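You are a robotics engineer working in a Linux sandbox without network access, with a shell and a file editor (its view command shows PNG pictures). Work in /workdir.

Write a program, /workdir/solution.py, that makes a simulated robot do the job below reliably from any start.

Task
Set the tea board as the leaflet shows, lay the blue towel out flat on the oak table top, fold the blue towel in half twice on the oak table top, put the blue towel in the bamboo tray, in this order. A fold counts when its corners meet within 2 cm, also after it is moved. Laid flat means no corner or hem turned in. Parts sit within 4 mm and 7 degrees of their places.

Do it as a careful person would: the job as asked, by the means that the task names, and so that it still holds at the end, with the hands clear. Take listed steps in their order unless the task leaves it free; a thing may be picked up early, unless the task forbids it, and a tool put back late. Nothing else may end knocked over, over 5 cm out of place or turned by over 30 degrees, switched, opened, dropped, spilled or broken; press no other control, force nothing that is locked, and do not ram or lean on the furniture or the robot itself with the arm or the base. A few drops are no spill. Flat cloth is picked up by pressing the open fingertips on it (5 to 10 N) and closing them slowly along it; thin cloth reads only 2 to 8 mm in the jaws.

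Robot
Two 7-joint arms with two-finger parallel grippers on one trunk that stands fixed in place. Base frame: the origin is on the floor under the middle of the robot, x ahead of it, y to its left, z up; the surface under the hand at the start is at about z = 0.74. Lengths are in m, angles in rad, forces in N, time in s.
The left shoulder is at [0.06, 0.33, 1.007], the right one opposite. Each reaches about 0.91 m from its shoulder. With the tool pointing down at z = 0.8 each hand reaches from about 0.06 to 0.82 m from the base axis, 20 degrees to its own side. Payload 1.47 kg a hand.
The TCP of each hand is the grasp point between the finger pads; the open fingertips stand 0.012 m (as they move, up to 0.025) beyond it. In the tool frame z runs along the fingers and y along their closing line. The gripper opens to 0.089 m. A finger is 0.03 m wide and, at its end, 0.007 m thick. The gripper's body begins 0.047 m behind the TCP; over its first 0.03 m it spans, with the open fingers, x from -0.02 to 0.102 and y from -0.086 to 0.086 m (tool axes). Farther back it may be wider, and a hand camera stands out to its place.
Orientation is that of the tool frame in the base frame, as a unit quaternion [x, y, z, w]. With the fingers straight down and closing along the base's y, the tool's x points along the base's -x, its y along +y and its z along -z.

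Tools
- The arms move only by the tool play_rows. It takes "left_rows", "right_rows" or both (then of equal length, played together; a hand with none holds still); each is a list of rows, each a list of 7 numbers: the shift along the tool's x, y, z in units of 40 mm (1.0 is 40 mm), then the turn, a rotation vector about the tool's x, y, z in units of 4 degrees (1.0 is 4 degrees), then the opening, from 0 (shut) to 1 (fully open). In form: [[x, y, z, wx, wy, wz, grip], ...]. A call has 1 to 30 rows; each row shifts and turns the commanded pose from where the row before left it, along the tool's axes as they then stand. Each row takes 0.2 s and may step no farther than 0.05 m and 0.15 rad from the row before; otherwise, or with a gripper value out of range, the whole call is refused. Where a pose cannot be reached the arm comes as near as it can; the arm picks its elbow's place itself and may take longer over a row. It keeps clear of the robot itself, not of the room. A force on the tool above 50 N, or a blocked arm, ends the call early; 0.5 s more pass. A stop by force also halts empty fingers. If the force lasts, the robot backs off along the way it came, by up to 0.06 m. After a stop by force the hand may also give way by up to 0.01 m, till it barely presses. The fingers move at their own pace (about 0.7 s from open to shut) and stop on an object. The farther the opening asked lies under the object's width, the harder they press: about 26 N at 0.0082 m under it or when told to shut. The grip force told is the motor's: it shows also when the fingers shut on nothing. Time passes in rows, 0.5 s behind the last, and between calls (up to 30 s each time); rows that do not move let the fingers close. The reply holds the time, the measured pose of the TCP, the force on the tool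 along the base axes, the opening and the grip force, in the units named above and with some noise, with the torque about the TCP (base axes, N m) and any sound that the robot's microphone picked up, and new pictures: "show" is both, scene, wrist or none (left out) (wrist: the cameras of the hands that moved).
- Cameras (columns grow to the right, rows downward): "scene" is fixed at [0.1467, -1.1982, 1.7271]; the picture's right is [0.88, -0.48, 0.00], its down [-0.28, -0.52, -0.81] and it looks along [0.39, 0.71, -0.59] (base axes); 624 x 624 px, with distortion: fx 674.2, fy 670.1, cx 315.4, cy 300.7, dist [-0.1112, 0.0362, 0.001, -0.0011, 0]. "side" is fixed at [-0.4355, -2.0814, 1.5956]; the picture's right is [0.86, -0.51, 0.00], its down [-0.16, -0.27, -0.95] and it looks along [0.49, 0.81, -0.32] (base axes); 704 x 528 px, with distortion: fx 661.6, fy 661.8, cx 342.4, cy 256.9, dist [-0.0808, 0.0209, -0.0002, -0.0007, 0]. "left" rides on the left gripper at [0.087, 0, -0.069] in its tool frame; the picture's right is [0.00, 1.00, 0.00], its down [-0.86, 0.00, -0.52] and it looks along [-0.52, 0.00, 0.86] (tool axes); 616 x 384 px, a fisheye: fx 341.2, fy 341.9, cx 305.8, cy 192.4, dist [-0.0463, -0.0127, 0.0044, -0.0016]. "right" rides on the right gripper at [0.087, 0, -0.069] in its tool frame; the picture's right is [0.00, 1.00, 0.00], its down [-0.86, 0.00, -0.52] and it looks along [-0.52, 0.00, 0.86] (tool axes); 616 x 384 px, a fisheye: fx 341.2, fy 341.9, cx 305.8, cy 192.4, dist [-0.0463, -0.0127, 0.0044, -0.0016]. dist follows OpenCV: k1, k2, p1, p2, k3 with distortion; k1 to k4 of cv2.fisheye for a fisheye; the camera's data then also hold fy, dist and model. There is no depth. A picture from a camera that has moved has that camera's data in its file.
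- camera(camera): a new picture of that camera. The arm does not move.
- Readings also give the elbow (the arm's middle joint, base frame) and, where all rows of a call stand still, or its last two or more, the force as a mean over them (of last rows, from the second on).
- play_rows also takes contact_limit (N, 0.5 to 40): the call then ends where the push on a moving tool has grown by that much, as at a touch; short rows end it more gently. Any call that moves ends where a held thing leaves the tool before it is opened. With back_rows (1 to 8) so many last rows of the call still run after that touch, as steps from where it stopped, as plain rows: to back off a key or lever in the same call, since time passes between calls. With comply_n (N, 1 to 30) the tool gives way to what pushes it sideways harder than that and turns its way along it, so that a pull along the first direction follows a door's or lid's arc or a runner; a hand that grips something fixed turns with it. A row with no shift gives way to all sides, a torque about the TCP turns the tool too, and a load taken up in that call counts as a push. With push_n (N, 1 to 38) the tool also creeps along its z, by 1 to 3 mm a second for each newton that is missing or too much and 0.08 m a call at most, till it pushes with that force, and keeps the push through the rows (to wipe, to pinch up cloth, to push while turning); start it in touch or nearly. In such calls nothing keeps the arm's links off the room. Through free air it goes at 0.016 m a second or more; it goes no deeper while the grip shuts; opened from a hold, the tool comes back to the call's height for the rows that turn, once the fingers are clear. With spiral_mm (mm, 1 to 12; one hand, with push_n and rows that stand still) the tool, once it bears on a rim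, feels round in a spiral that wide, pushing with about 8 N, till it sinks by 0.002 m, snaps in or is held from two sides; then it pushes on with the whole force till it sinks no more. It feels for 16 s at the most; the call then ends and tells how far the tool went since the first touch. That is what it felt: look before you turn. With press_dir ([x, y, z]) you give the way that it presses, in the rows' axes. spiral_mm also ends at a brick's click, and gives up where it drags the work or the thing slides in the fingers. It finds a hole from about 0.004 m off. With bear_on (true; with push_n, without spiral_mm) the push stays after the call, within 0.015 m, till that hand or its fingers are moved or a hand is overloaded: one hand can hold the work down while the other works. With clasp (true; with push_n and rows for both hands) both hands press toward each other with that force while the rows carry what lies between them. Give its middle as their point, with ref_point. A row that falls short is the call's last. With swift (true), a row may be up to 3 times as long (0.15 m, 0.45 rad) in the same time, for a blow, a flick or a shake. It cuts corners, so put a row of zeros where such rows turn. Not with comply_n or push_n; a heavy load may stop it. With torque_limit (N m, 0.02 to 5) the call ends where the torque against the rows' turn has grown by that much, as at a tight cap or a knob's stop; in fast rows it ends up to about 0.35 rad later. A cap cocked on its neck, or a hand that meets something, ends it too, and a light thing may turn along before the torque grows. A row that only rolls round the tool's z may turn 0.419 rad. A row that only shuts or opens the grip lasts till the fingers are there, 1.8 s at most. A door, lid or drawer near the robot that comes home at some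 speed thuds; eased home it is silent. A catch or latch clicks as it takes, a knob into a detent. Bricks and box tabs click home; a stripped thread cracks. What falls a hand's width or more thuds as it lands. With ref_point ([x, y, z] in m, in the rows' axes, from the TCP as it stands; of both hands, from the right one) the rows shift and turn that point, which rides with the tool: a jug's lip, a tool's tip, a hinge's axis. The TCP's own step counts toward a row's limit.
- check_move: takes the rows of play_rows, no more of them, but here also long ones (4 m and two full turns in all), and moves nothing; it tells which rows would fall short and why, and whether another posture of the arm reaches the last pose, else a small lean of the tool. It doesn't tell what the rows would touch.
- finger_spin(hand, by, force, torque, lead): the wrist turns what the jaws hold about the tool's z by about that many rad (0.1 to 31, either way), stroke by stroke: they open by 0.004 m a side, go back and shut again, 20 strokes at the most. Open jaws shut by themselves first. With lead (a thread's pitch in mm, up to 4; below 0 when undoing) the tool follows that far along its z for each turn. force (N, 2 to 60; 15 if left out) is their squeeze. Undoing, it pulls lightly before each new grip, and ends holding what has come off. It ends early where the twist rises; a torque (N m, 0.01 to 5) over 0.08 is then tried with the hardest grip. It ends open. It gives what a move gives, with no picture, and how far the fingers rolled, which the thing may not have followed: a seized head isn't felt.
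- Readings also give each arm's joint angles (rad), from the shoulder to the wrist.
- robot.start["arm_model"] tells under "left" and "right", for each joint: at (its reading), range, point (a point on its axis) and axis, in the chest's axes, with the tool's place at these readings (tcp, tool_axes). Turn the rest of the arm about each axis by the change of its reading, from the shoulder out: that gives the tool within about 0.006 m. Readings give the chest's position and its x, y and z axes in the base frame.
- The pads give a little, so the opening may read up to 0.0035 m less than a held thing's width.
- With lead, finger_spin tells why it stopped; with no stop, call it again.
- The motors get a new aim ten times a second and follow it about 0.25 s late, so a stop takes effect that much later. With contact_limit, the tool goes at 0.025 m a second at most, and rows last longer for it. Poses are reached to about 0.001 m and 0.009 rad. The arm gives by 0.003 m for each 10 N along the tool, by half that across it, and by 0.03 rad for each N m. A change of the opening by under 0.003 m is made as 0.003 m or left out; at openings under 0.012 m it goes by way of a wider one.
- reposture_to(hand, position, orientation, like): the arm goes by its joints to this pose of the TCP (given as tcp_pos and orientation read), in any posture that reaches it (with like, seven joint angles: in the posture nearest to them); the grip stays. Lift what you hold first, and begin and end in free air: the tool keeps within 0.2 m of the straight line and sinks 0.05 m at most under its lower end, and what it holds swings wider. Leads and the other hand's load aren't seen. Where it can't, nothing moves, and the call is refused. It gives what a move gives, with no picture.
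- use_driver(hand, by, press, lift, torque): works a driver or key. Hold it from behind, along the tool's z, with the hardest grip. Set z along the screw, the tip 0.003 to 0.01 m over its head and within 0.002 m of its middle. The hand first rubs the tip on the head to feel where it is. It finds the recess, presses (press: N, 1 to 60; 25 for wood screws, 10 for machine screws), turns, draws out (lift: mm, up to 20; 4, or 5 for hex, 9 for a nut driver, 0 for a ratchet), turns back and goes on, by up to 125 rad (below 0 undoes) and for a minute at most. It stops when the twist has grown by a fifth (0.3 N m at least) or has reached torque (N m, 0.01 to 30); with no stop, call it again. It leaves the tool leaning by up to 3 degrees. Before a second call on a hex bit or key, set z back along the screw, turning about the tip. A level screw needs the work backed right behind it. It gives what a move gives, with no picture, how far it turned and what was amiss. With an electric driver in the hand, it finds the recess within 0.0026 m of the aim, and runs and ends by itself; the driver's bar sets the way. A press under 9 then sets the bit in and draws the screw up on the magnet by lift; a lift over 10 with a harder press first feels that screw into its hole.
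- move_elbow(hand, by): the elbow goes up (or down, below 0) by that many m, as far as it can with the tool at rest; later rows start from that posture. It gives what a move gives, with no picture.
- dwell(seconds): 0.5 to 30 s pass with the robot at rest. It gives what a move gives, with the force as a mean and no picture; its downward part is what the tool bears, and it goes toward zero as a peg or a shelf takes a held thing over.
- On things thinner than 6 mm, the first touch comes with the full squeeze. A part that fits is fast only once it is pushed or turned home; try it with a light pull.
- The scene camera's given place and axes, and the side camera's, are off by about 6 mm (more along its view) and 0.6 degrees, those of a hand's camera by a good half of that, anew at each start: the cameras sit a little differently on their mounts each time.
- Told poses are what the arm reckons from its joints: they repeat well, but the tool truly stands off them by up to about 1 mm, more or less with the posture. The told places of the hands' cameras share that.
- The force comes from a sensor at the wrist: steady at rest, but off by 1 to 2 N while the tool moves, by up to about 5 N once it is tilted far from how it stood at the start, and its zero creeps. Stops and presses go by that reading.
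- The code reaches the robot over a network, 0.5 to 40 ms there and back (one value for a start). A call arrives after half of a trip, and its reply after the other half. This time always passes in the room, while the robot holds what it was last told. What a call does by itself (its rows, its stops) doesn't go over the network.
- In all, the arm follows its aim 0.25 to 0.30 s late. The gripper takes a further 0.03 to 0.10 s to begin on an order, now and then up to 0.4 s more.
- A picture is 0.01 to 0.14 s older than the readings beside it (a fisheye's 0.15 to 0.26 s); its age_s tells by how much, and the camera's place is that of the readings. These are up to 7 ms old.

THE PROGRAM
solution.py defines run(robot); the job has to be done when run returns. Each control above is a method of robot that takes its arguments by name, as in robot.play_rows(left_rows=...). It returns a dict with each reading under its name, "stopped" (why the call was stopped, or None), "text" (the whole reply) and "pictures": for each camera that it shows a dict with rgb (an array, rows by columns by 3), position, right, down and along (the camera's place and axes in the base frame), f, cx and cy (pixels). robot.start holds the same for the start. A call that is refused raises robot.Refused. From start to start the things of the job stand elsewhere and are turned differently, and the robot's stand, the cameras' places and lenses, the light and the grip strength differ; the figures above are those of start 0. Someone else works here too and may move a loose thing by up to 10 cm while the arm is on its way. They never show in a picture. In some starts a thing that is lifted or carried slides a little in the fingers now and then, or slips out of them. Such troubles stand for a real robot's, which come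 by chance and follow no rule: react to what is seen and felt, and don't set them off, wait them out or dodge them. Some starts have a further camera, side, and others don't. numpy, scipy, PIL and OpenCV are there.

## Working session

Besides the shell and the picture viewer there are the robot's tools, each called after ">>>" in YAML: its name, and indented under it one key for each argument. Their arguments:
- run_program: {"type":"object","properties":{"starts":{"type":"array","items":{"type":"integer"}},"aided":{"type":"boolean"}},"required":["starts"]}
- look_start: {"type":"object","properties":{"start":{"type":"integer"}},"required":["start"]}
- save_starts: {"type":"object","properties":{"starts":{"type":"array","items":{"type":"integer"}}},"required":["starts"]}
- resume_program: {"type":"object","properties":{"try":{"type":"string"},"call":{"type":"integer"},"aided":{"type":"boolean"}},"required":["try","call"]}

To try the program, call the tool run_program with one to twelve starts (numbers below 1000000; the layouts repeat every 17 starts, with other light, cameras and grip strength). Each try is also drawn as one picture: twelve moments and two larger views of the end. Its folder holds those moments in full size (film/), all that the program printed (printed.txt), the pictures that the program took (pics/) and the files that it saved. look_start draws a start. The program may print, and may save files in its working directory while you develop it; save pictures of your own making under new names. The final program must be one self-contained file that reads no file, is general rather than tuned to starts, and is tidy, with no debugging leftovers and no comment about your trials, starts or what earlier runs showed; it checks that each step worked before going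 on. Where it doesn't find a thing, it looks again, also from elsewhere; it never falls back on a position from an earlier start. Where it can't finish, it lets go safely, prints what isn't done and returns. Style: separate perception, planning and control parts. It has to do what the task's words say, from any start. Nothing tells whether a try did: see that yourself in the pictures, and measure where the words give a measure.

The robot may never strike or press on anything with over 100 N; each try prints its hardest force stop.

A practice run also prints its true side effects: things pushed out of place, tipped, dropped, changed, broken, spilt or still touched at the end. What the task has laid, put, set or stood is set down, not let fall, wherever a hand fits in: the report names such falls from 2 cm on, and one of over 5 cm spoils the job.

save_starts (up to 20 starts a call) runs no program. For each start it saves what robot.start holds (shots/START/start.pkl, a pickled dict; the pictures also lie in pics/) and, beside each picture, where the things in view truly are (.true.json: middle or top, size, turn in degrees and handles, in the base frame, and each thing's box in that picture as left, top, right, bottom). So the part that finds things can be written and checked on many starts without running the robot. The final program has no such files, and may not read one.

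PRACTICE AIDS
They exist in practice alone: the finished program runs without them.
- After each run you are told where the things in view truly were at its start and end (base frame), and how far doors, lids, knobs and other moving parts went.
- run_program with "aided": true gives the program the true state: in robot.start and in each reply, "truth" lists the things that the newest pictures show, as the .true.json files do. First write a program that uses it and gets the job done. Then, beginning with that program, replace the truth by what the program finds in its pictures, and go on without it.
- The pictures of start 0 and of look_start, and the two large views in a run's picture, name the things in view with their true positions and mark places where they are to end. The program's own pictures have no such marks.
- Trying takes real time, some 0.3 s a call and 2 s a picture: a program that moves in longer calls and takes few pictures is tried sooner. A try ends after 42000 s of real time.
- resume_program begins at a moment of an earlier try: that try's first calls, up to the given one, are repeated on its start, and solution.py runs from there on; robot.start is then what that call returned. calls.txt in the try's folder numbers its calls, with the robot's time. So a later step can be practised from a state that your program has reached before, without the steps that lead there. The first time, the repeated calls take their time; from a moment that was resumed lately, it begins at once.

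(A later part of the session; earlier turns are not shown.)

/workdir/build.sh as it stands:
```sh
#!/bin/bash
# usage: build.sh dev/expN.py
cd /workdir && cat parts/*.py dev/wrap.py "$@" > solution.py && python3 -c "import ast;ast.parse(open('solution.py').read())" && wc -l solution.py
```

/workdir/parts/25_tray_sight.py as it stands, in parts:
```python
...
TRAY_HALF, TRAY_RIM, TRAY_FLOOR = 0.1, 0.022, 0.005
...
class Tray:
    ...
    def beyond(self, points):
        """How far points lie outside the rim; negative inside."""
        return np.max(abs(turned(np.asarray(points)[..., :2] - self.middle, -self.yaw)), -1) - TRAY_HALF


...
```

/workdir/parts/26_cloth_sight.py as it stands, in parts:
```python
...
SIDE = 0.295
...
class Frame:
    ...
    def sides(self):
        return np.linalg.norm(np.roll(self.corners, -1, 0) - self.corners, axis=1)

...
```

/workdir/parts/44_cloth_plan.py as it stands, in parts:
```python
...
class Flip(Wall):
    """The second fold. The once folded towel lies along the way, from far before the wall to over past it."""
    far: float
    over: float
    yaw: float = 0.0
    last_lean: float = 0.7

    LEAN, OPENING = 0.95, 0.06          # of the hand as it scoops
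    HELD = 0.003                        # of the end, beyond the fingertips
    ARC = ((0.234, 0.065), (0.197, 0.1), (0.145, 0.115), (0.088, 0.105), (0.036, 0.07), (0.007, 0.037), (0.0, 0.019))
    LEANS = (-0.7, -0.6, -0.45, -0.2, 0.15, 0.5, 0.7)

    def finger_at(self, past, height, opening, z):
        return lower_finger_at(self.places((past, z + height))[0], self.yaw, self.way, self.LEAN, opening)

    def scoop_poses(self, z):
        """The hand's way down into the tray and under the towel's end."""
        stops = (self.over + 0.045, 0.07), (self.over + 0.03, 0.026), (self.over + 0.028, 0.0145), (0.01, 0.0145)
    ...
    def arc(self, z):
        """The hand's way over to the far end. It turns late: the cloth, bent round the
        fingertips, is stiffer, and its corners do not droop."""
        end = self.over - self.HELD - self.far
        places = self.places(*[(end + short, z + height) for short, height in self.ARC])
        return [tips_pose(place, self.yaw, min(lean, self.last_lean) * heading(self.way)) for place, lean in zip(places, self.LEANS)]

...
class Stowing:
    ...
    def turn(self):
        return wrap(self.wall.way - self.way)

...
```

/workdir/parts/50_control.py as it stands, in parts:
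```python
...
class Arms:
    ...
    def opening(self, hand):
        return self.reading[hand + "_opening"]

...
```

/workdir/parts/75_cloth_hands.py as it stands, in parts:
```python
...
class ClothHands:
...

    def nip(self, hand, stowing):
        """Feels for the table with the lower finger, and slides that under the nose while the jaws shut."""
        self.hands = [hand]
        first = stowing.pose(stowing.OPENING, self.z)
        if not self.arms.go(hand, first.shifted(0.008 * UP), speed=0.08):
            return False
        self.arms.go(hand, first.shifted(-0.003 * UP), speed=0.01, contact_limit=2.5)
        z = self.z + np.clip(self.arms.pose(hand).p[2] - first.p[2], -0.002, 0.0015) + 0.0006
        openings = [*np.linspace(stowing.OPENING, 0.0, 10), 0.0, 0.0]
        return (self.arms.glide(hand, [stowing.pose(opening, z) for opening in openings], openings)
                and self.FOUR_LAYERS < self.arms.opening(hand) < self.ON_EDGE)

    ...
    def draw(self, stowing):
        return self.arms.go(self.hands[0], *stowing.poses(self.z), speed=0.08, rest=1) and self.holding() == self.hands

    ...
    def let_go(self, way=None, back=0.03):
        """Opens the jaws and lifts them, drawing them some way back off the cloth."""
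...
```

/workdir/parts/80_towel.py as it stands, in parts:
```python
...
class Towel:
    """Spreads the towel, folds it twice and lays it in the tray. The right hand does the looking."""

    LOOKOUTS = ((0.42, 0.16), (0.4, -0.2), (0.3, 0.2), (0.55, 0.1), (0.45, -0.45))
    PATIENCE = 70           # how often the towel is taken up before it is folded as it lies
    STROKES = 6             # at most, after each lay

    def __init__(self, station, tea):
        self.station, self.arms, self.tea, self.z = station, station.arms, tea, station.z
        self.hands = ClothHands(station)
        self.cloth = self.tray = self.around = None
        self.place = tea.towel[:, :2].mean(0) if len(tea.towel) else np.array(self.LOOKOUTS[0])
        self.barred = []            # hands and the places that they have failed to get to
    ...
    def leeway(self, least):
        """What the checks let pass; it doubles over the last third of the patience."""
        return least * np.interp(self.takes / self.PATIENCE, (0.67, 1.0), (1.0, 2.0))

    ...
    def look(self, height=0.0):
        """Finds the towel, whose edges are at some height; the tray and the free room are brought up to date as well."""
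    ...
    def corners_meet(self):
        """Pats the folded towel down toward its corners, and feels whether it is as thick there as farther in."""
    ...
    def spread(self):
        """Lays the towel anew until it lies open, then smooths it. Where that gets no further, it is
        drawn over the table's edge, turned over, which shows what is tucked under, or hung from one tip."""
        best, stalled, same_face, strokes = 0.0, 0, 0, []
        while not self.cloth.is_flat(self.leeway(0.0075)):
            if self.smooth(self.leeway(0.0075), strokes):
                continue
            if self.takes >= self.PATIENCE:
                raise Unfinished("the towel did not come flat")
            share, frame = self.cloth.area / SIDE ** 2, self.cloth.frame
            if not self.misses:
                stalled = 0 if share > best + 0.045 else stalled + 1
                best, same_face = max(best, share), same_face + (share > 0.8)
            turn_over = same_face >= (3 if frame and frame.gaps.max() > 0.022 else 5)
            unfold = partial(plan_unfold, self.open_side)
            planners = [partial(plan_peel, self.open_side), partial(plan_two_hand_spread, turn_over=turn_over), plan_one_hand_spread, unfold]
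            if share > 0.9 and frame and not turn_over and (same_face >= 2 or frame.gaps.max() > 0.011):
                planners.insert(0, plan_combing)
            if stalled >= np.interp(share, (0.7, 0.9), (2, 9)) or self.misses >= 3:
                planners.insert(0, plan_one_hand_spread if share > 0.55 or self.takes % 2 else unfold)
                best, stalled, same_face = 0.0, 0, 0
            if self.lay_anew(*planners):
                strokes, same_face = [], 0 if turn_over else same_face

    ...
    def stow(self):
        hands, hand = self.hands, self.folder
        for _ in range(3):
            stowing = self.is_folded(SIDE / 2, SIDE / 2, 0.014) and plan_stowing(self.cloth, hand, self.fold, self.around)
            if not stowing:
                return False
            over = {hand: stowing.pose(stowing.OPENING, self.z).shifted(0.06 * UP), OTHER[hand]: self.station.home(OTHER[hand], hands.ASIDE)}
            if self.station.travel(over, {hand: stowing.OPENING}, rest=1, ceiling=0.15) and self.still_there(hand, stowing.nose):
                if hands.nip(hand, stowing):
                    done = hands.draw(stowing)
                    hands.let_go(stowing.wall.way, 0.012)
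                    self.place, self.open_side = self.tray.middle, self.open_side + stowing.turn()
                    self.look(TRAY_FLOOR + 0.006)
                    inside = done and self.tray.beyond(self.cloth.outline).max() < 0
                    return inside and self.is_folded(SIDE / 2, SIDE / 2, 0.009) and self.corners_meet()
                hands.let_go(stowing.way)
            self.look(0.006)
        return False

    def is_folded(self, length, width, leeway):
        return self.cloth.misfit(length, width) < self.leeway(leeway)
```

View /tmp/a.png

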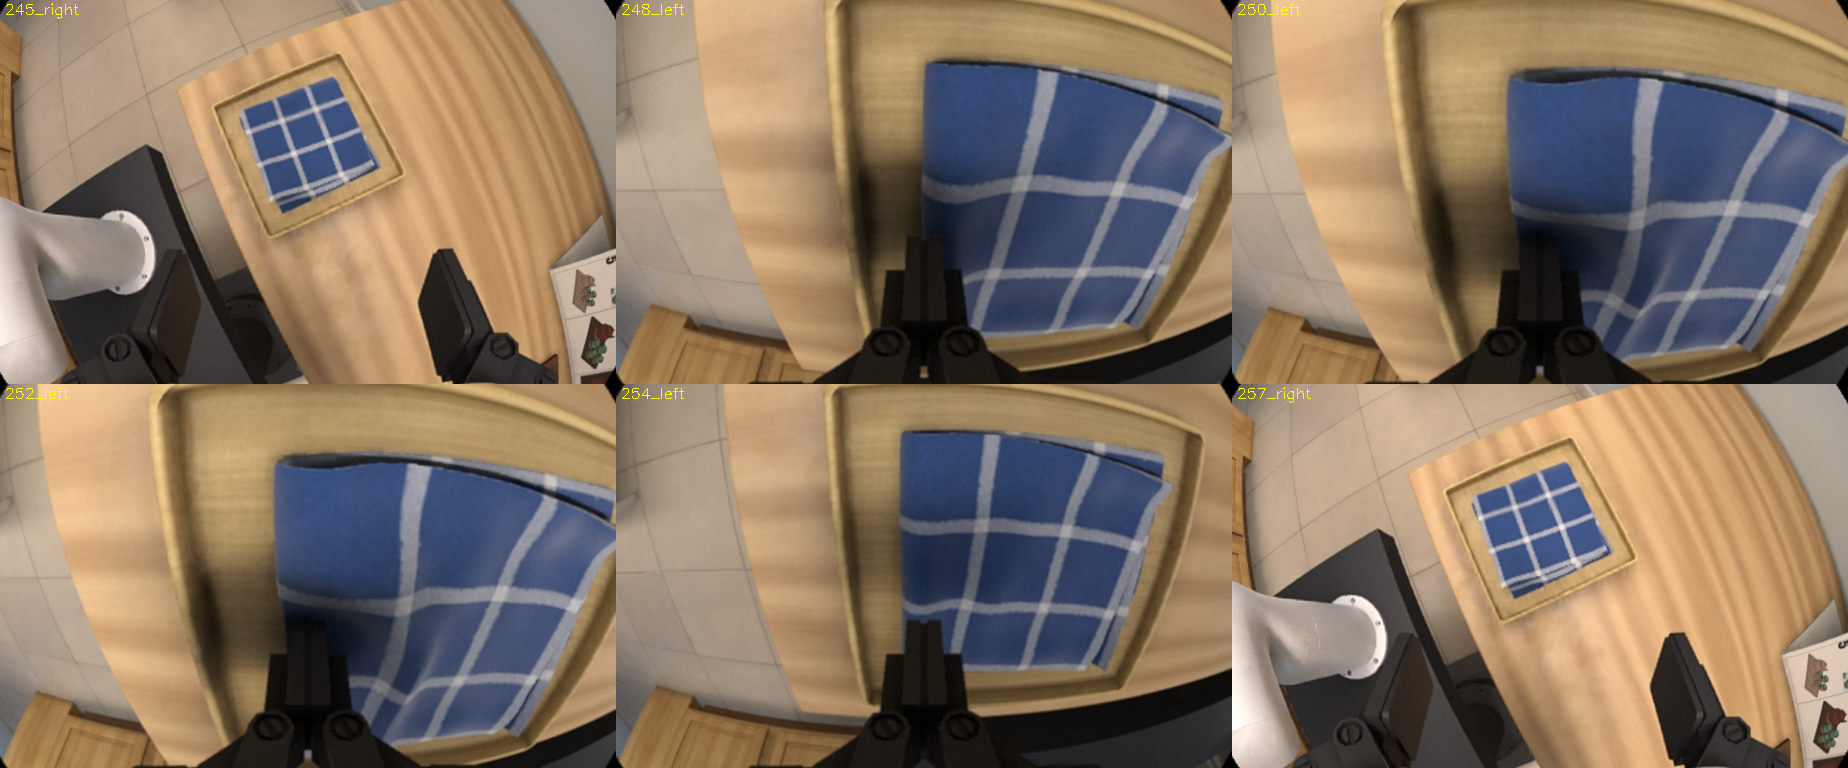

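```bash
cd /workdir; cat dev/flips.py; python3 dev/flips.py 047 050 2>&1 | cut -c1-200
```

```text
"""second folds: places of the corners along the way, from the far end as measured"""
import sys, glob, re, json, numpy as np
def C(l): return np.array(json.loads(l[l.rindex('[['):]))
for run in sys.argv[1:]:
  for d in sorted(glob.glob(f'/workdir/runs/{run}_start*')):
    st = 0
    for l in open(d + '/log.txt'):
        if l.startswith(('LOOK', 'FOLD1')) and '[[' in l and st < 2: C0 = C(l)
        if 'come_to_scoop True' in l:
            f = {k: float(v) for k, v in re.findall(r'(far|over|last_lean|way)=(?:np.float64\()?([-\d.]+)', l)}
            foot = np.array([float(x) for x in re.search(r'array\(\[(.*?)\]', l).group(1).split(',')]); w = np.array([np.cos(f['way']), np.sin(f['way'])]); st = 1
            s = lambda X: 1000 * ((X[:, :2] - foot) @ w + f['far'])
        if l.startswith('    scoop'): sc = re.search(r': ([\d.]+)', l).group(1)
        if l.startswith('   SNAP 2scoop') and '[[' in l: C1 = C(l)
        if l.startswith('    turn_over') and st == 1 and '[[' in l: C2 = C(l); st = 2
        if l.startswith('LOOK') and st == 2 and '[[' in l: C3 = C(l); st = 3
        if l.startswith('FOLD2') and st == 3:
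            C4 = C(l); st = 4; o = np.argsort(s(C0)); lo, hi = o[:2], o[2:]
            p = lambda X, i: '%3.0f %3.0f' % tuple(s(X)[i])
            z = lambda X, i: '%2.0f %2.0f' % tuple(1000 * (X[i, 2] - .74))
            print(d[-13:-10], d[-4:], 'ov %2.0f len %3.0f ln %.1f sc %.1f' % (1000 * f['over'], 1000 * (f['far'] + f['over']), f['last_lean'], 1000 * float(sc)), '| low', p(C0, lo), '>', p(C3, lo), '| high0', p(C0, hi), 'bit', p(C1, hi), 'held', p(C2, hi), 'z', z(C2, hi), 'free', p(C3, hi), 'z', z(C3, hi), '| o %3.0f' % (s(C3)[lo].mean() - s(C3)[hi].mean()), end=' ')
        elif l.startswith('    nip') and st == 4: print(l.split()[1][0], re.search(r': ([\d.]+)', l).group(1)); st = 0
        elif l.startswith('LAY') and st == 4: print(); st = 0
        elif l.startswith('FOLD2'): st = 0
047 2256 ov 25 len 291 ln 0.7 sc 2.7 | low   0   1 >   0   2 | high0 283 288 bit 285 291 held  -1  -6 z 20 24 free  -2  -9 z 12 13 | o   7 T 0.0043
047 2256 ov 26 len 291 ln 0.7 sc 2.7 | low   0   4 >   0   3 | high0 281 287 bit 284 289 held   0 -11 z 21 13 free  -2 -11 z 10  8 | o   8 T 0.0049
047 2292 ov 19 len 287 ln 0.7 sc 2.4 | low  -5  27 >  -5  10 | high0 283 285 bit 286 289 held  -2  -6 z 20 22 free  -2  -6 z 12 11 | o   7 F 0.0099
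047 2292 ov 19 len 290 ln 0.7 sc 2.4 | low  -6   2 >  -6   1 | high0 267 275 bit 279 286 held  -8  -3 z  1 13 free  -9  -2 z  1 12 | o   3 F 0.0068
047 2310 ov 21 len 288 ln 0.7 sc 2.9 | low   3   4 >   2   3 | high0 287 290 bit 292 293 held -10  -6 z 25 33 free -16 -14 z 14 14 | o  18 T 0.0043
047 2328 ov 22 len 287 ln 0.7 sc 2.7 | low  -2   3 >  -2   2 | high0 282 284 bit 284 286 held  -4  -6 z 21 22 free  -9  -9 z  9 10 | o   9 T 0.0043
047 2328 ov 23 len 286 ln 0.7 sc 9.2 | low  -0   1 >  -0   1 | high0 286 287 bit 291 291 held  18 -13 z 50 20 free -12 -15 z 14 10 | o  14 T 0.0049
047 2346 ov 24 len 287 ln 0.4 sc 2.9 | low   1   6 >   1   5 | high0 285 289 bit 287 291 held  -0  -4 z 28 30 free  -9 -16 z 10  4 | o  16 T 0.0055
047 2400 ov 25 len 291 ln 0.6 sc 2.9 | low   1   4 >   1   4 | high0 274 280 bit 278 284 held  -2  -9 z 17 23 free  -6 -14 z  9 11 | o  13 T 0.0044
047 2419 ov 19 len 285 ln 0.7 sc 2.4 | low  -5   4 >  -5  -1 | high0 276 284 bit 278 289 held   2 -10 z 17 21 free   1 -13 z 10 12 | o   3 T 0.0044
047 2438 ov 23 len 291 ln 0.7 sc 2.9 | low  -0   7 >   5   9 | high0 287 290 bit 292 299 held  -5  -8 z 30 33 free -10 -13 z 10  8 | o  18 T 0.0043
047 2457 ov 18 len 284 ln 0.7 sc 11.2 | low  -2   3 >  -2   3 | high0 280 286 bit 285 291 held 129 -14 z 19 30 free 129 -16 z 19 23 | o -56 
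050 2486 ov 19 len 286 ln 0.7 sc 2.7 | low   2   6 >   2   3 | high0 287 288 bit 293 294 held   0  -7 z 27 22 free  -4  -9 z 16 17 | o   9 T 0.0043
050 2505 ov 22 len 291 ln 0.7 sc 3.2 | low  -1   1 >  -2  -1 | high0 285 286 bit 290 291 held   3   6 z 22 26 free   1   4 z 11 13 | o  -4 F 0.0064
050 2505 ov 27 len 292 ln 0.7 sc 3.5 | low  -2   0 >   1   3 | high0 278 288 bit 281 290 held  10   1 z 11 12 free  11   3 z 10  8 | o  -5 F 0.0131
050 2524 ov 22 len 289 ln 0.7 sc 2.9 | low   2   3 >   2   3 | high0 284 288 bit 292 292 held   8  -3 z 30 22 free  -1  -7 z 18  9 | o   7 T 0.0058
050 2543 ov 20 len 288 ln 0.7 sc 2.7 | low   3   4 >   3   4 | high0 282 286 bit 289 294 held   5   3 z 23 25 free   2  -0 z 19 19 | o   2 T 0.0044
050 2561 ov 20 len 288 ln 0.7 sc 2.9 | low  -1  33 >  -0  33 | high0 266 272 bit 277 286 held  12   5 z 12 14 free  16  11 z  5  4 | o   3 
050 2580 ov 13 len 280 ln 0.6 sc 2.7 | low  -0   1 >  -1   1 | high0 278 278 bit 289 288 held   1  -1 z 26 22 free  -4  -5 z 15 14 | o   5 T 0.0048
050 2580 ov 24 len 290 ln 0.7 sc 3.2 | low  -0   1 >  -0   2 | high0 289 291 bit 293 294 held  -0   2 z 23 24 free  -3  -0 z 11 11 | o   3 F 0.0063
050 2586 ov 22 len 286 ln 0.7 sc 2.8 | low  -1   6 >  -1   5 | high0 283 284 bit 283 285 held   3  -4 z 13 16 free   3  -5 z  5  5 | o   3 F 0.0112
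050 2602 ov 29 len 283 ln 0.7 sc 3.6 | low   1   4 >   6   9 | high0 283 285 bit 275 279 held  56  43 z 24 25 free   5  -7 z 13  9 | o   8 T 0.0048
050 2627 ov 21 len 288 ln 0.7 sc 2.9 | low   0   6 >  -1   5 | high0 285 285 bit 288 288 held  -1   2 z 15 17 free  -2   2 z  7  8 | o   2 F 0.0112
050 2649 ov 20 len 285 ln 0.7 sc 2.8 | low   1   3 >   1   2 | high0 280 283 bit 284 285 held  10   7 z 24 28 free   3   4 z 15 16 | o  -2 F 0.0125
050 2652 ov 20 len 287 ln 0.5 sc 2.8 | low   1   7 >  -0   5 | high0 280 288 bit 282 290 held   9  -0 z 20 29 free   4  -9 z  6  5 | o   5 T 0.0044
050 2652 ov 24 len 290 ln 0.5 sc 2.8 | low   2   5 >   0   4 | high0 280 287 bit 283 291 held  13  -1 z 19 28 free  12  -4 z 13 19 | o  -2 F 0.0024
050 2685 ov 23 len 289 ln 0.7 sc 2.7 | low  -3   0 >  -3   0 | high0 283 286 bit 286 289 held  21   1 z 34 24 free   6  -2 z 20 16 | o  -4 T 0.0035
050 2685 ov 22 len 289 ln 0.7 sc 2.7 | low   2   3 >   1   3 | high0 284 285 bit 289 290 held   2   3 z 21 23 free  -1  -0 z 13 15 | o   3 F 0.0015
```

```bash
cd /workdir; cat parts/26_cloth_sight.py; sed -n 292,336p parts/44_cloth_plan.py; cat parts/90_run.py
```

```text
# ---------------------------------------------------------------- perception: the towel

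SIDE = 0.295
CHECK = SIDE / 6            # from one stripe to the next


@dataclass
class Corner:
    """Where two straight stretches of the outline meet; sides are their ways from there."""
    index: int
    point: np.ndarray
    sides: np.ndarray
    missing: float          # how far the cloth stays short of the point
    chance: float           # that it is one of the towel's own four


@dataclass
class Frame:
    """The four straight edges of a spread or folded towel. Corners go counterclockwise; gaps tell
    how far the cloth stays short of each, and ragged how far the outline strays from the edges."""
    corners: np.ndarray
    gaps: np.ndarray
    ragged: float

    @property
    def sides(self):
        return np.linalg.norm(np.roll(self.corners, -1, 0) - self.corners, axis=1)

    def facing(self, way):
        """The edge that faces a way best; an edge has the number of its first corner."""
        edges = np.roll(self.corners, -1, 0) - self.corners
        return int(np.argmax(edges @ left_of(heading(way)) / self.sides))

    def between(self, edge, share):
        """The ends of a line from an edge to the opposite one, at a share of that edge's length."""
        a, b, c, d = np.roll(self.corners, -edge, 0)
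        return a + share * (b - a), d + share * (c - d)


class Cloth:
    """The towel as one picture shows it, mapped onto the plane of the table."""

    STEP = 0.0015
    PACE = 0.002            # between the points of the outline

    def __init__(self, view, z, near):
        self.view, self.z, self.low = view, z, np.asarray(near[:2]) - 0.36
        self.grid = plane_grid(self.low, self.low + 0.72, self.STEP)
        self.tones, self.seen = view.sample(at(self.grid, z + 0.002))
        blue = ndimage.binary_opening(self.seen & (self.tones[..., 2] < -0.6), np.ones((2, 2)))
        pale = self.seen & (self.tones[..., 2] < -0.25) & (ndimage.distance_transform_edt(~blue) * self.STEP < 0.012)
        self.mask = ndimage.binary_fill_holes(biggest_patch(ndimage.binary_opening(pale, np.ones((3, 3)))))
        self.area = self.mask.sum() * self.STEP ** 2
        self.found = self.area > 0.003
        self.whole = self.found and bool(self.seen[ndimage.binary_dilation(self.mask, np.ones((5, 5)))].all())
        self.middle = self.grid[self.mask].mean(0) if self.found else np.asarray(near[:2])
        if self.found:
            self.red = self.tones[..., 0] + self.tones[..., 1]
            inside = ndimage.distance_transform_edt(self.mask) * self.STEP > 0.0095
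            self.slopes = [ndimage.gaussian_filter(self.red, 1.0, order=order) * inside for order in ((1, 0), (0, 1))]
            self.outline = self._outline()
            self.along = self._chords(-7, 7)
            self.inward = turned(self.along, math.pi / 2)
            self.hem, self.level = self._look_inward()
            self.corners = self._corners()
            self.frame = self._frame()

    def at(self, image, points):
        cells = (np.asarray(points) - self.low) / self.STEP
        return ndimage.map_coordinates(image, np.moveaxis(cells, -1, 0), order=1, mode="nearest")

    def stretch(self, first, last):
        """The indices of the outline from first to last, counterclockwise."""
        return np.arange(first, first + (last - first) % len(self.outline) + 1) % len(self.outline)

    def bends(self, reach):
        """How far the outline turns to the left at each point, judged over reach points to either side."""
        before, after = self._chords(-reach, 0), self._chords(0, reach)
        return wrap(np.arctan2(after[:, 1], after[:, 0]) - np.arctan2(before[:, 1], before[:, 0]))

    def _chords(self, first, last):
        chords = np.roll(self.outline, -last, 0) - np.roll(self.outline, -first, 0)
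        return chords / np.maximum(np.linalg.norm(chords, axis=1, keepdims=True), 1e-9)

    def _outline(self):
        """Evenly spaced points round the cloth, counterclockwise."""
        line = max(cv2.findContours(self.mask.astype(np.uint8), cv2.RETR_EXTERNAL, cv2.CHAIN_APPROX_NONE)[0], key=len)
        line = ndimage.gaussian_filter1d(self.low + line[:, 0, ::-1] * self.STEP, 1.0, axis=0, mode="wrap")
        line = np.vstack([line, line[:1]])
        run = np.append(0, np.cumsum(np.linalg.norm(np.diff(line, axis=0), axis=1)))
        marks = np.arange(0, run[-1], self.PACE)
        return np.stack([np.interp(marks, run, line[:, k]) for k in (0, 1)], -1)

    def _look_inward(self):
        """How much each point of the outline looks like a hem, and how level the cloth lies there.

        The stripes meet a hem squarely and keep a check's width from it; at a fold they don't.
        Level cloth is of a deeper blue than sloping cloth.
        """
        points = self.outline[:, None] + np.linspace(0.011, 0.034, 9)[:, None] * self.inward[:, None]
        across = sum(self.at(slope, points) * self.inward[:, k:k + 1] for k, slope in enumerate(self.slopes))
        crossings = ndimage.uniform_filter1d((across ** 2).mean(1), 21, mode="wrap")
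        depth = ndimage.minimum_filter(ndimage.uniform_filter(self.tones[..., 1] + self.tones[..., 2], 3), 5)
        deepest = np.percentile(depth[self.mask], 10)
        level = np.clip(1 - (self.at(depth, points) - deepest) / 0.35, 0, 1).mean(1)
        return 1 / (1 + (crossings / 0.002) ** 2), ndimage.uniform_filter1d(level, 15, mode="wrap")

    def _corners(self):
        bends, count, corners = self.bends(16), len(self.outline), []
        for i in np.flatnonzero((bends == ndimage.maximum_filter1d(bends, 25, mode="wrap")) & (bends > 0.95)):
            arms = [self.outline[(i + sign * np.arange(6, 23)) % count] for sign in (1, -1)]
            sides = np.array([unit(arm[-5:].mean(0) - arm[:5].mean(0)) for arm in arms])
            angle = math.atan2(sides[1] @ left_of(sides[0]), sides[0] @ sides[1])
            if 0.4 < angle < 2.2:
                first, second = arms[0].mean(0), arms[1].mean(0)
                point = first + sides[0] * np.linalg.solve(sides.T, second - first)[0]
                missing = np.linalg.norm(self.outline - point, axis=1).min()
                corners.append(Corner(int(i), point, sides, missing, self._chance(point, sides, angle, missing)))
        return corners

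    def _chance(self, point, sides, angle, missing):
        """The towel's own corners are square and sharp, stick far out, and are plain blue up to
        the first stripe."""
        patch = point + plane_grid((0, 0), (0.057, 0.057), 0.002) @ sides
        red = self.at(self.red, patch)
        stripe = max(line[21:28].max() - line[6:17].max() for line in (red[:, 5:17].mean(1), red[5:17].mean(0)))
        pattern = np.hypot(*(self.at(slope, patch[5:16, 5:16]) for slope in self.slopes)).mean()
        out = norm(point - self.middle) / np.linalg.norm(self.outline - self.middle, axis=1).max()
        odds = (2.3 * stripe - 1.3 * math.log(pattern + 0.005) - 190 * missing - 2.1 * abs(angle - math.pi / 2)
                + 3.9 * out - 6.8)
        return 1 / (1 + math.exp(-odds))

    def _frame(self):
        """None, unless the cloth is roughly a rectangle."""
        box = cv2.boxPoints(cv2.minAreaRect((self.outline * 1000).astype(np.float32))).astype(float) / 1000
        box = box if (box[2] - box[1]) @ left_of(box[1] - box[0]) > 0 else box[::-1]
        if self.area < 0.8 * norm(box[1] - box[0]) * norm(box[2] - box[1]):
            return None
        normals, offsets = [], []
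        for a, b in zip(box, np.roll(box, -1, 0)):
            inward = left_of(unit(b - a))
            on_edge = (abs((self.outline - (a + b) / 2) @ unit(b - a)) < 0.38 * norm(b - a)) & (self.inward @ inward > 0.6)
            if on_edge.sum() < 10:
                return None
            line = cv2.fitLine(self.outline[on_edge].astype(np.float32), cv2.DIST_L1, 0, 1e-4, 1e-3).ravel().astype(float)
            normals.append(left_of(line[:2]) * np.sign(left_of(line[:2]) @ inward))
            offsets.append(normals[-1] @ line[2:])
        corners = np.array([np.linalg.solve([normals[i - 1], normals[i]], [offsets[i - 1], offsets[i]]) for i in range(4)])
        gaps = np.linalg.norm(self.outline[:, None] - corners, axis=-1).min(0)
        return Frame(corners, gaps, float(abs((self.outline @ np.transpose(normals) - offsets).min(1)).max()))

    def halfway(self, first, last):
        """The middle of the cloth itself between points on opposite hems. It lies at the edge
        of the middle stripe, on the side of the hem that has a stripe of its own."""
        way, middle = unit(last - first), (first + last) / 2
        band = np.linspace(-0.018, 0.018, 19)[:, None] * left_of(way)
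        shifts = np.arange(-0.02, 0.0201, 0.0005)
        teeth = shifts[:, None] + CHECK * np.arange(-1, 2)
        stripes = np.median(self.at(self.red, middle + teeth[..., None, None] * way + band), -1).sum(1)
        stripe = shifts[np.argmax(ndimage.gaussian_filter1d(stripes, 5.0, mode="nearest"))]
        blueness = self.tones[..., 0] - self.tones[..., 2]
        rim = np.arange(0.0, 0.0101, 0.001)[:, None, None] * way
        pale = [np.median(self.at(blueness, end + inward * rim + band), -1).max() for end, inward in ((first, 1), (last, -1))]
        return middle + (stripe + 0.003 * np.sign(pale[1] - pale[0])) * way

    def is_open(self, ragged=0.017):
        """Whether it lies in one layer, but for creases and curled corners."""
        return bool(self.whole and self.frame and self.area > 0.925 * SIDE ** 2 and self.frame.sides.min() > SIDE - 0.026
                    and self.frame.ragged < ragged)

    def is_flat(self, leeway=0.0075):
        return (self.is_open() and self.area > 0.97 * SIDE ** 2 and self.frame.sides.min() > SIDE - 1.5 * leeway
                and max(self.frame.ragged, self.frame.gaps.max()) < leeway)

    def is_doubled(self):
        """Whether it lies about as if folded once."""
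        sides = np.sort(self.frame.sides) if self.frame else np.zeros(4)
        return sides[2:].mean() > 0.26 and 0.11 < sides[:2].mean() < 0.18 and 0.38 < self.area / SIDE ** 2 < 0.6

    def misfit(self, length, width):
        """How far it is from a rectangle of that size. A layer that is out of line adds to the size."""
        if not (self.whole and self.frame):
            return math.inf
        sides = self.frame.sides
        return max(self.frame.ragged / 2, min(abs(sides - np.roll([length, width] * 2, shift)).max() for shift in (0, 1)))

    def moved(self, view, place, radius, z):
        """How far the outline round a place lies from where a closer view shows it."""
        near = np.linalg.norm(self.outline - place, axis=1) < radius
        offsets = np.arange(-0.02, 0.0201, 0.001)
        tones, seen = view.sample(at(self.outline[near, None] + offsets[:, None] * self.inward[near, None], z + 0.002))
        wrong = np.sum(((tones[..., 2] < -0.25) != (offsets > 0)) & seen, 1)[seen.mean(1) > 0.7] * 0.001
        return float(np.percentile(wrong, 65)) if len(wrong) else 0.0
    frame = cloth.frame
    edge = max(np.argsort(frame.sides)[2:], key=lambda edge: np.subtract(*frame.between(edge, 0.5)) @ heading(open_side))

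    def hold(share):
        near, far = frame.between(edge, share)
        return Hold(near + 0.034 * unit(far - near), angle_of(far - near), 0.034, thickest=0.0035)

    for first, last in itertools.product((0.085, 0.17, 0.255), repeat=2):
        yield 1 - 1.5 * (first + last), hold(first), hold(1 - last), True


def plan_two_hand_spread(cloth, around, yaws_now, depth, turn_over=False):
    """A grasp and a lay that drags the cloth after the hands, with the same face up unless it is to turn over; or None."""
    return plan_pair(hold_pairs(cloth, depth), cloth, around, yaws_now, turn_over=turn_over)


def plan_combing(cloth, around, yaws_now, depth):
    """The same for a towel that is nearly open. The corner that looks shortest is drawn over the
    table's edge, or else the towel gets a quarter turn, after which that may be done."""
    def use(a, b):
        gaps, trailing = cloth.frame.gaps, np.linalg.norm(cloth.frame.corners - (a + b) / 2, axis=1) > 0.75 * SIDE
        return 1.0 if gaps[trailing].max(initial=0.0) > gaps.max() - 0.004 else 0.3 * (abs(unit(a - b)[0]) > 0.7)

    pairs = [(worth * use(a.point, b.point), a, b, True) for worth, a, b, whole_hem in hold_pairs(cloth, depth) if whole_hem and cloth.frame]
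    return plan_pair(pairs, cloth, around, yaws_now, CombLay)


def plan_peel(open_side, cloth, around, yaws_now, _):
    """The same for a towel that lies doubled, where a hold at an edge would take both halves."""
    return plan_pair(peel_pairs(cloth, open_side), cloth, around, yaws_now) if cloth.is_doubled() else None


def plan_pair(pairs, cloth, around, yaws_now, kind=Lay, turn_over=False):
    lays, best, best_worth = {}, None, 0.01
    for worth, a, b, whole_hem in sorted(pairs, key=lambda pair: -pair[0])[:150]:
        for right, left in ((a, b), (b, a)):
            across = left.point - right.point
            way = 0.0 if ((cloth.middle - right.point) @ left_of(across) > 0) != turn_over else math.pi
            if (worth <= best_worth or way not in kind.WAYS or unit(across)[1] < -0.35
                    or arms_apart({"left": left.point, "right": right.point}) < 0.115):
                continue
            if (way, whole_hem) not in lays:
                lays[way, whole_hem] = plan_lay(around, list(SHOULDER), kind(SIDE if whole_hem else SIDE + 0.04), SIDE,
                                                way + np.radians(np.arange(-20, 21, 5)))
            lay = lays[way, whole_hem]


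def run(robot):
    station = Station(robot)
    tea = TeaSet(station)
    undone = ["setting the tea board", "laying the towel flat, folding it twice and putting it in the tray"]
    try:
        tea.run()
        undone.pop(0)
        print("The tea board is set.")
        Towel(station, tea).run()
        print("The towel lies folded in the tray.")
    except Unfinished as reason:
        print(f"Stopped, since {reason}. Not done: {'; '.join(undone)}.")
    finally:
        station.withdraw()
```

```bash
cd /workdir; cp -r parts old/parts_053; python3 - <<'EOF'
import re
def sub(path, old, new):
    s = open(path).read(); assert s.count(old) == 1, (path, old, s.count(old)); open(path, 'w').write(s.replace(old, new))
sub('parts/44_cloth_plan.py', '''    HELD = 0.003                        # of the end, beyond the fingertips
''', '''    SPAN = 0.288                        # from end to end, as it lies over the wall
    FREE = 0.009                        # of the end past the wall, what stays outside the jaws
''')
sub('parts/44_cloth_plan.py', '''        fingertips, is stiffer, and its corners do not droop."""
        end = self.over - self.HELD - self.far
''', '''        fingertips, is stiffer, and its corners do not droop. The upper half comes
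        to lie a little beyond the lower one, so that the fold stands off the table."""
        end = (self.over + self.SPAN - self.far) / 2 - self.FREE - self.far
''')
sub('parts/26_cloth_sight.py', '''        return sides[2:].mean() > 0.26 and 0.11 < sides[:2].mean() < 0.18 and 0.38 < self.area / SIDE ** 2 < 0.6
''', '''        return sides[2] > 0.26 and 0.12 < sides[0] and sides[1] < 0.185 and 0.42 < self.area / SIDE ** 2 < 0.6
''')
sub('parts/75_cloth_hands.py', '''    def nip(self, hand, stowing):
        """Feels for the table with the lower finger, and slides that under the nose while the jaws shut."""''',
'''    def nip(self, hand, stowing, thickest):
        """Feels for the table with the lower finger, and slides that under the nose while the jaws shut.
        True if they have all of the layers, and those lie flat."""''')
sub('parts/75_cloth_hands.py', 'self.FOUR_LAYERS < self.arms.opening(hand) < self.ON_EDGE)', 'self.FOUR_LAYERS < self.arms.opening(hand) < thickest)')
sub('parts/80_towel.py', '''                if hands.nip(hand, stowing):
                    done = hands.draw(stowing)
                    hands.let_go(stowing.wall.way, 0.012)
                    self.place, self.open_side = self.tray.middle, self.open_side + stowing.turn()
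                    self.look(TRAY_FLOOR + 0.006)
                    inside = done and self.tray.beyond(self.cloth.outline).max() < 0
                    return inside and self.is_folded(SIDE / 2, SIDE / 2, 0.009) and self.corners_meet()
                hands.let_go(stowing.way)
            self.look(0.006)
        return False
''', '''                return self.draw_into_tray(hand, stowing)
            self.look(0.006)
        return False

    def draw_into_tray(self, hand, stowing):
        """A bad grip is not tried again, since it has shifted the layers."""
        hands = self.hands
        if not hands.nip(hand, stowing, self.leeway(0.0072)):
            hands.let_go(stowing.way)
            self.look(0.006)
            return False
        done = hands.draw(stowing)
        hands.let_go(stowing.wall.way, 0.012)
        self.place, self.open_side = self.tray.middle, self.open_side + stowing.turn()
        self.look(TRAY_FLOOR + 0.006)
        inside = done and self.tray.beyond(self.cloth.outline).max() < 0
        return inside and self.is_folded(SIDE / 2, SIDE / 2, 0.009) and self.corners_meet()
''')
sub('parts/80_towel.py', '''            planners = [partial(plan_peel, self.open_side), partial(plan_two_hand_spread, turn_over=turn_over), plan_one_hand_spread, unfold]
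''', '''            planners = [partial(plan_two_hand_spread, turn_over=turn_over), plan_one_hand_spread, unfold]
            if not self.misses:
                planners.insert(0, partial(plan_peel, self.open_side))
''')
sub('parts/80_towel.py', "PATIENCE = 70           # how often the towel is taken up before it is folded as it lies", "PATIENCE = 44           # how often the towel is taken up before the job is given up")
EOF
grep -n "plan_peel" runs/0{47,50}_start*/log.txt | wc -l
for f in runs/0{47,50}_start*/log.txt; do awk -v f=$f '/^LOOK/{l=$0} /^LAY.*plan_peel/{p=1; split(l,a,"|"); s=a[1]} /^  TAKE/{if(p){print substr(f,6,13), $2, substr(s, index(s,"area")); p=0; q=($2=="True")}} /^LOOK/{if(q){print "      ->", $8,$9; q=0}}' $f; done | cut -c1-150
for f in runs/050_start*/log.txt; do echo $(grep -c '^  TAKE' $f) $(tail -1 $f); done
```

```text
12
050_start2580 False area 0.43 whole 1 open 0 flat 0 sides [139 326 177 214] gaps [ 7  7 26  2] rag 11 
050_start2580 False area 0.44 whole 1 open 0 flat 0 sides [139 331 184 218] gaps [ 7  7 40  1] rag 17 
050_start2580 False area 0.43 whole 1 open 0 flat 0 sides [141 327 179 226] gaps [10  2 45  2] rag 21 
050_start2602 False area 0.44 whole 1 open 0 flat 0 sides [153 303 167 221] gaps [11  8 27  1] rag 14 
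050_start2602 False area 0.44 whole 1 open 0 flat 0 sides [147 315 174 223] gaps [12  3 39  1] rag 18 
050_start2602 False area 0.43 whole 1 open 0 flat 0 sides [142 315 171 228] gaps [12  1 37  2] rag 19 
050_start2602 True area 0.46 whole 1 open 0 flat 0 sides [135 286 147 283] gaps [ 6 12  5 13] rag 9 
050_start2627 False area 0.42 whole 1 open 0 flat 0 sides [134 292 124 286] gaps [16 10  8  4] rag 14 
050_start2627 False area 0.42 whole 1 open 0 flat 0 sides [133 292 125 293] gaps [16  6  8 13] rag 11 
050_start2627 False area 0.43 whole 1 open 0 flat 0 sides [137 291 120 303] gaps [11  6  8 13] rag 11 
050_start2649 True area 0.52 whole 1 open 0 flat 0 sides [144 297 154 316] gaps [ 5  1  2 25] rag 20 
      -> area 0.98
10 real 5785.8126912117
10 real 6537.6608057022095
11 real 5750.587208032608
10 real 5719.208074808121
11 real 5781.077488660812
13 real 6829.289698600769
9 real 5676.132882356644
10 real 5702.342467784882
12 real 5828.513636350632
9 real 5613.148930311203
9 real 6456.959088087082
9 real 5762.223320245743
```

```bash
cd /workdir; sed -i 's/PATIENCE = 44 /PATIENCE = 38 /' parts/80_towel.py; grep -n "HELD" parts/*.py dev/exp38.py dev/mock.py | head; ./build.sh dev/exp38.py; timeout 500 python3 dev/mock.py 3 2>&1 | tail -30 | cut -c1-200
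```

```text
parts/44_cloth_plan.py:38:    HELD = 0.028            # of the length, in and beyond the jaws
parts/44_cloth_plan.py:46:        free, last = self.length - self.HELD, self.length / 2 - self.HELD
2787 solution.py
    pinch True {'right': 0.0035, 'left': 0.0035} call 69
   SNAP 1pinch pics/009_right.png 0.0035
   SNAP 1pinch pics/010_left.png 0.0035
  TAKE True turn 0.00 merit 0.013 {'right': ([0.39, 0.078], 0, -1.57), 'left': ([0.39, 0.322], 0, 4.71)}
    hang True lay [0.375 0.237] way 0 merit 0.006 lean 0.29
   SNAP 1hang pics/011_right.png 0.0035
   SNAP 1hang pics/012_left.png 0.0035
    lay_down True
LOOK call 80 t 130 real 12 area 0.50 whole 1 open 0 flat 0 sides [291 146 291 146] gaps [1 1 1 1] rag 2 |
FOLD1 True 0.0 call 80 misfit 4.0
    come_to_scoop True Flip(foot=array([0.3721, 0.3575]), way=1.5794679365006081, far=0.26618476085514764, over=np.float64(0.013167156997967593), yaw=np.float64(3.1502642
    scoop True {'left': 0.0035} call 86
   SNAP 2scoop pics/015_left.png 0.0035
    turn_over True
   SNAP 2turn_over pics/016_left.png 0.0035
LOOK call 93 t 156 real 13 area 0.25 whole 1 open 0 flat 0 sides [146 145 144 146] gaps [1 1 2 2] rag 2 |
CORNER 2 [0.3018, 0.0895] 0.785 D 0.0 [[0.3018, 0.2352], [0.3018, 0.0895], [0.4464, 0.0895], [0.4475, 0.2338]]
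PROBE 2 [0.3018, 0.0895] 0.785 11.00/0.0 11.00/0.0 11.00/0.0 True D 0.0
FOLD2 True 0.0 call 101 misfit 3.2
    still_there True
    nip True {'left': 0.0035} call 106
   SNAP 3nip pics/019_left.png 0.0035
    draw True
LOOK call 112 t 194 real 14 area 0.24 whole 1 open 0 flat 0 sides [142 144 143 144] gaps [2 2 2 3] rag 2 |
CORNER 3 [0.2568, 0.385] 0.781 D 0.0 [[0.2568, 0.5275], [0.2568, 0.385], [0.4005, 0.385], [0.4005, 0.5275]]
PROBE 3 [0.2568, 0.385] 0.781 16.00/0.0 16.00/0.0 16.00/0.0 True D 0.0
STOWED True 0.0 call 120 misfit 5.0
DONE real 13.605101346969604
real 13.612166404724121
```

```bash
cd /workdir; cat parts/00_head.py parts/50_control.py parts/60_station.py
```

```text
"""Set the tea board, then spread the towel, fold it twice and put it in the tray.

The file has four parts: geometry, perception (pictures -> places), planning
(places -> poses) and control (poses -> motion), followed by the job itself.
Lengths are in metres, angles in radians, places in the robot's base frame.
"""
import itertools
import math
from dataclasses import dataclass, field, replace
from functools import partial

import cv2
import numpy as np
from scipy import ndimage, optimize
from scipy.spatial.transform import Rotation


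# ---------------------------------------------------------------- control

class Arms:
    """Turns poses into rows, and keeps the newest readings."""

    ROW_TIME = 0.2
    ROW_TURN = 0.145

    def __init__(self, robot):
        self.robot = robot
        self.reading = robot.start
        self.yaw = {"left": 0.0, "right": 0.0}
        self.grip = {hand: min(1.0, self.opening(hand) / MAX_OPENING) for hand in self.yaw}

    def pose(self, hand):
        axes = Rotation.from_quat(self.reading[hand + "_orientation"]).as_matrix()
        return Pose.from_axes(self.reading[hand + "_tcp_pos"], axes, self.yaw[hand])

    def opening(self, hand):
        return self.reading[hand + "_opening"]

    def squeeze(self, hand):
        return self.reading[hand + "_finger_force"]

    def force(self, hand):
        return np.array(self.reading[hand + "_force"])

    def move(self, paths, speed=0.22, openings=None, rest=0, **options):
        """Takes the hands through their waypoints together; True if nothing stopped them."""
        tracks = {hand: [self.pose(hand)] for hand in paths}
        for goals in zip(*paths.values()):
            legs = [(tracks[hand][-1], goal) for hand, goal in zip(paths, goals)]
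            count = max(self._rows_needed(a, b, speed) for a, b in legs)
            for hand, (a, b) in zip(paths, legs):
                tracks[hand] += [a.toward(b, (i + 1) / count) for i in range(count)]
        for hand, width in (openings or {}).items():
            self.grip[hand] = float(np.clip(width / MAX_OPENING, 0, 1))
        tracks = {hand: track + track[-1:] * rest for hand, track in tracks.items()}
        grips = {hand: [self.grip[hand]] * (len(track) - 1) for hand, track in tracks.items()}
        return self.play(tracks, grips, **options)

    def go(self, hand, *waypoints, opening=None, **options):
        openings = None if opening is None else {hand: opening}
        return self.move({hand: waypoints}, openings=openings, **options)

    def jaws(self, openings, rows=1, before=0, after=0, shifts=None, **options):
        """Changes the openings evenly over some rows, while the hands rest or move by their shifts."""
        tracks, grips = {}, {}
        for hand, width in openings.items():
            first, last = self.grip[hand], float(np.clip(width / MAX_OPENING, 0, 1))
            shares = np.clip(np.arange(-before, rows + after + 1) / rows, 0, 1)
            grips[hand] = [float(np.clip(first + share * (last - first), 0, 1)) for share in shares[1:]]
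            tracks[hand] = [self.pose(hand).shifted(share * (shifts[hand] if shifts else 0.0)) for share in shares]
            self.grip[hand] = last
        return self.play(tracks, grips, **options)

    def glide(self, hand, poses, openings):
        """Goes through poses that are a row apart, with an opening for each."""
        grips = [float(width / MAX_OPENING) for width in openings]
        self.grip[hand] = grips[-1]
        return self.play({hand: [self.pose(hand), *poses]}, {hand: grips})

    def play(self, tracks, grips, **options):
        """Plays tracks of poses. Where an arm falls short, it tries again with its elbow raised."""
        done, total, setbacks = 0, len(next(iter(grips.values()))), 0
        while done < total:
            end = min(done + 30, total)
            rows = {hand + "_rows": [self._row(a, b, grip) for a, b, grip in
                                     zip(track[done:end], track[done + 1:], grips[hand][done:])]
                    for hand, track in tracks.items()}
            unhindered = self._call(self.robot.play_rows, **rows, **options)
            reached = {hand: self._follow(hand, track, done, end) for hand, track in tracks.items()}
            if not unhindered:
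                return False
            short = [hand for hand in tracks if hand + " hand out of reach" in self.reading["text"]]
            if short:
                setbacks += 1
                if setbacks > 2:
                    return False
                for hand in short:
                    self.raise_elbow(hand, 0.0)
                end = min(min(reached.values()), total - 1)
                if not self._rejoin({hand: track[end] for hand, track in tracks.items()}):
                    return False
            done = end
        return True

    def raise_elbow(self, hand, leeway=0.13):
        """Turning the hand makes the elbow drift sideways and down; this brings it back."""
        if abs(self.elbow_outward(hand)) > leeway:
            self._call(self.robot.move_elbow, hand=hand, by=0.25)

    def elbow_outward(self, hand):
        """How far the elbow is beside the line from the shoulder to the wrist, away from the trunk."""
        pose = self.pose(hand)
        wrist = pose.p - 0.247 * pose.axes[:, 2] - SHOULDER[hand]
        elbow = np.array(self.reading[hand + "_elbow"]) - SHOULDER[hand]
        return math.copysign(1, SHOULDER[hand][1]) * elbow[:2] @ left_of(unit(wrist[:2]))

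    def wound_up(self, hand):
        return max(abs(angle) for angle in self.reading[hand + "_joint angles"][0:5:2]) > 2.2

    def reposture(self, hand, pose, swing=0.0):
        """Goes to a pose in free air by the joints, into an easy posture."""
        arrived = self._call(self.robot.reposture_to, hand=hand, position=pose.p.tolist(),
                             orientation=Rotation.from_matrix(pose.axes).as_quat().tolist(), like=easy_posture(hand, pose, swing))
        if arrived:
            self.yaw[hand] = pose.yaw
        return arrived

    def _call(self, control, **arguments):
        """True if a call ran to its end. One that is refused may have been broken off, so the readings are renewed."""
        try:
            self.reading = control(**arguments)
        except self.robot.Refused:
            self.reading = self.robot.dwell(seconds=0.5)
            return False
        return not self.reading["stopped"]

    def _follow(self, hand, track, first, last):
        """The index of the pose that the hand has come to; it also tells the yaw's whole turns."""
        here = self.pose(hand)
        index = min(range(last, first - 1, -1),
                    key=lambda i: norm(track[i].p - here.p) + 0.1 * abs(wrap(track[i].yaw - here.yaw)))
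        self.yaw[hand] = track[index].yaw
        return index

    def _rejoin(self, poses):
        rows = {}
        for hand, goal in poses.items():
            steps = [self.pose(hand).toward(goal, t) for t in np.linspace(0, 1, 5)]
            rows[hand + "_rows"] = [self._row(a, b, self.grip[hand]) for a, b in zip(steps, steps[1:])]
        return self._call(self.robot.play_rows, **rows) and "out of reach" not in self.reading["text"]

    def _rows_needed(self, a, b, speed):
        turn = abs(b.yaw - a.yaw) + norm(b.lean - a.lean)
        return max(1, math.ceil(norm(b.p - a.p) / (speed * self.ROW_TIME) - 0.02), math.ceil(turn / self.ROW_TURN))

    @staticmethod
    def _row(a, b, grip):
        shift = a.axes.T @ (b.p - a.p) / 0.04
        turn = Rotation.from_matrix(a.axes.T @ b.axes).as_rotvec() / math.radians(4)
        return [float(v) for v in (*shift, *turn, grip)]


# ---------------------------------------------------------------- the robot at its table

class Unfinished(Exception):
    """A step that could not be done."""


class Station:
    """The arms, their cameras and what is known of the table."""

    TRAVEL = 0.2            # height over the table at which an empty hand is above everything

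    def __init__(self, robot):
        self.robot = robot
        self.arms = Arms(robot)
        self.mounts = {"left": np.zeros(6), "right": np.zeros(6)}
        self.z = 0.74
        self.table = TableMap()

    def view(self, hand):
        picture = self.robot.camera(camera=hand)["pictures"][hand]
        return View(picture, self.arms.pose(hand), self.arms.opening(hand), self.mounts[hand])

    def travel(self, poses, openings=None, rest=0, ceiling=None):
        """Moves empty hands to poses, by way of a height that clears the things on the table."""
        level = self.z + (ceiling or self.TRAVEL)
        for hand in filter(self.arms.wound_up, poses):
            self.unwind(hand)
        for _ in range(2):
            starts = {hand: self.arms.pose(hand) for hand in poses}
            far = any(norm((pose.p - starts[hand].p)[:2]) > 0.02 or abs(pose.yaw - starts[hand].yaw) > 0.2
                      for hand, pose in poses.items())
            stops = [stop for stop in (starts, poses) if far and min(pose.p[2] for pose in stop.values()) < level - 0.005]
            ways = {hand: [stop[hand].at_height(max(level, stop[hand].p[2])) for stop in stops] + [pose]
                    for hand, pose in poses.items()}
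            ways = {hand: [within_reach(hand, pose) for pose in way] for hand, way in ways.items()}
            if self.arms.move(ways, speed=0.24, openings=openings, rest=rest):
                for hand in poses:
                    self.arms.raise_elbow(hand)
                return True
            for hand in poses:
                self.unwind(hand)
        return False

    def unwind(self, hand):
        """Draws an empty hand back into free air and gives its arm an easy posture there."""
        here, home = self.arms.pose(hand), self.home(hand)
        level, out = max(here.p[2], self.z + self.TRAVEL), (here.p - SHOULDER[hand])[:2]
        if not self.arms.go(hand, within_reach(hand, here.at_height(level))) and norm(out) < 0.36:
            roomier = Pose(at(SHOULDER[hand][:2] + 0.36 * unit(out), self.arms.pose(hand).p[2] + 0.02), home.yaw)
            if self.arms.go(hand, roomier, speed=0.025, contact_limit=4):
                self.arms.go(hand, roomier.at_height(level))
        self.arms.go(hand, replace(self.arms.pose(hand), p=(here.p + home.p) / 2).at_height(home.p[2]))
        self.arms.reposture(hand, home)

    def swing_elbow_out(self, hand):
        """Close to its shoulder, a hand only gets down to the table with the elbow away from the trunk."""
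        here = self.arms.pose(hand)
        if norm((here.p - SHOULDER[hand])[:2]) < NEAREST and self.arms.elbow_outward(hand) < 0.02:
            high = here.at_height(self.z + self.TRAVEL)
            if self.arms.go(hand, high) and self.arms.reposture(hand, high, swing=0.45):
                self.arms.go(hand, here, rest=2)

    def home(self, hand, aside=0.0):
        place = np.array([0.36, SHOULDER[hand][1] + math.copysign(aside, SHOULDER[hand][1]), self.z + 0.3])
        return Pose(place, allowed_yaw(hand, place, self.arms.pose(hand).yaw))

    def look_from(self, hand, pose, opening=None, ceiling=None):
        self.travel({hand: pose}, None if opening is None else {hand: opening}, rest=2, ceiling=ceiling)
        return self.view(hand)

    def withdraw(self):
        """Sets down whatever a hand may still hold, and takes both hands clear."""
        for hand in SHOULDER:
            opening = self.arms.opening(hand)
            if opening > self.arms.grip[hand] * MAX_OPENING + 0.001:
                self.arms.go(hand, self.arms.pose(hand).at_height(self.z + 0.03), speed=0.025, contact_limit=3)
                self.arms.jaws({hand: opening + 0.02})
        self.travel({hand: self.home(hand) for hand in SHOULDER})
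```

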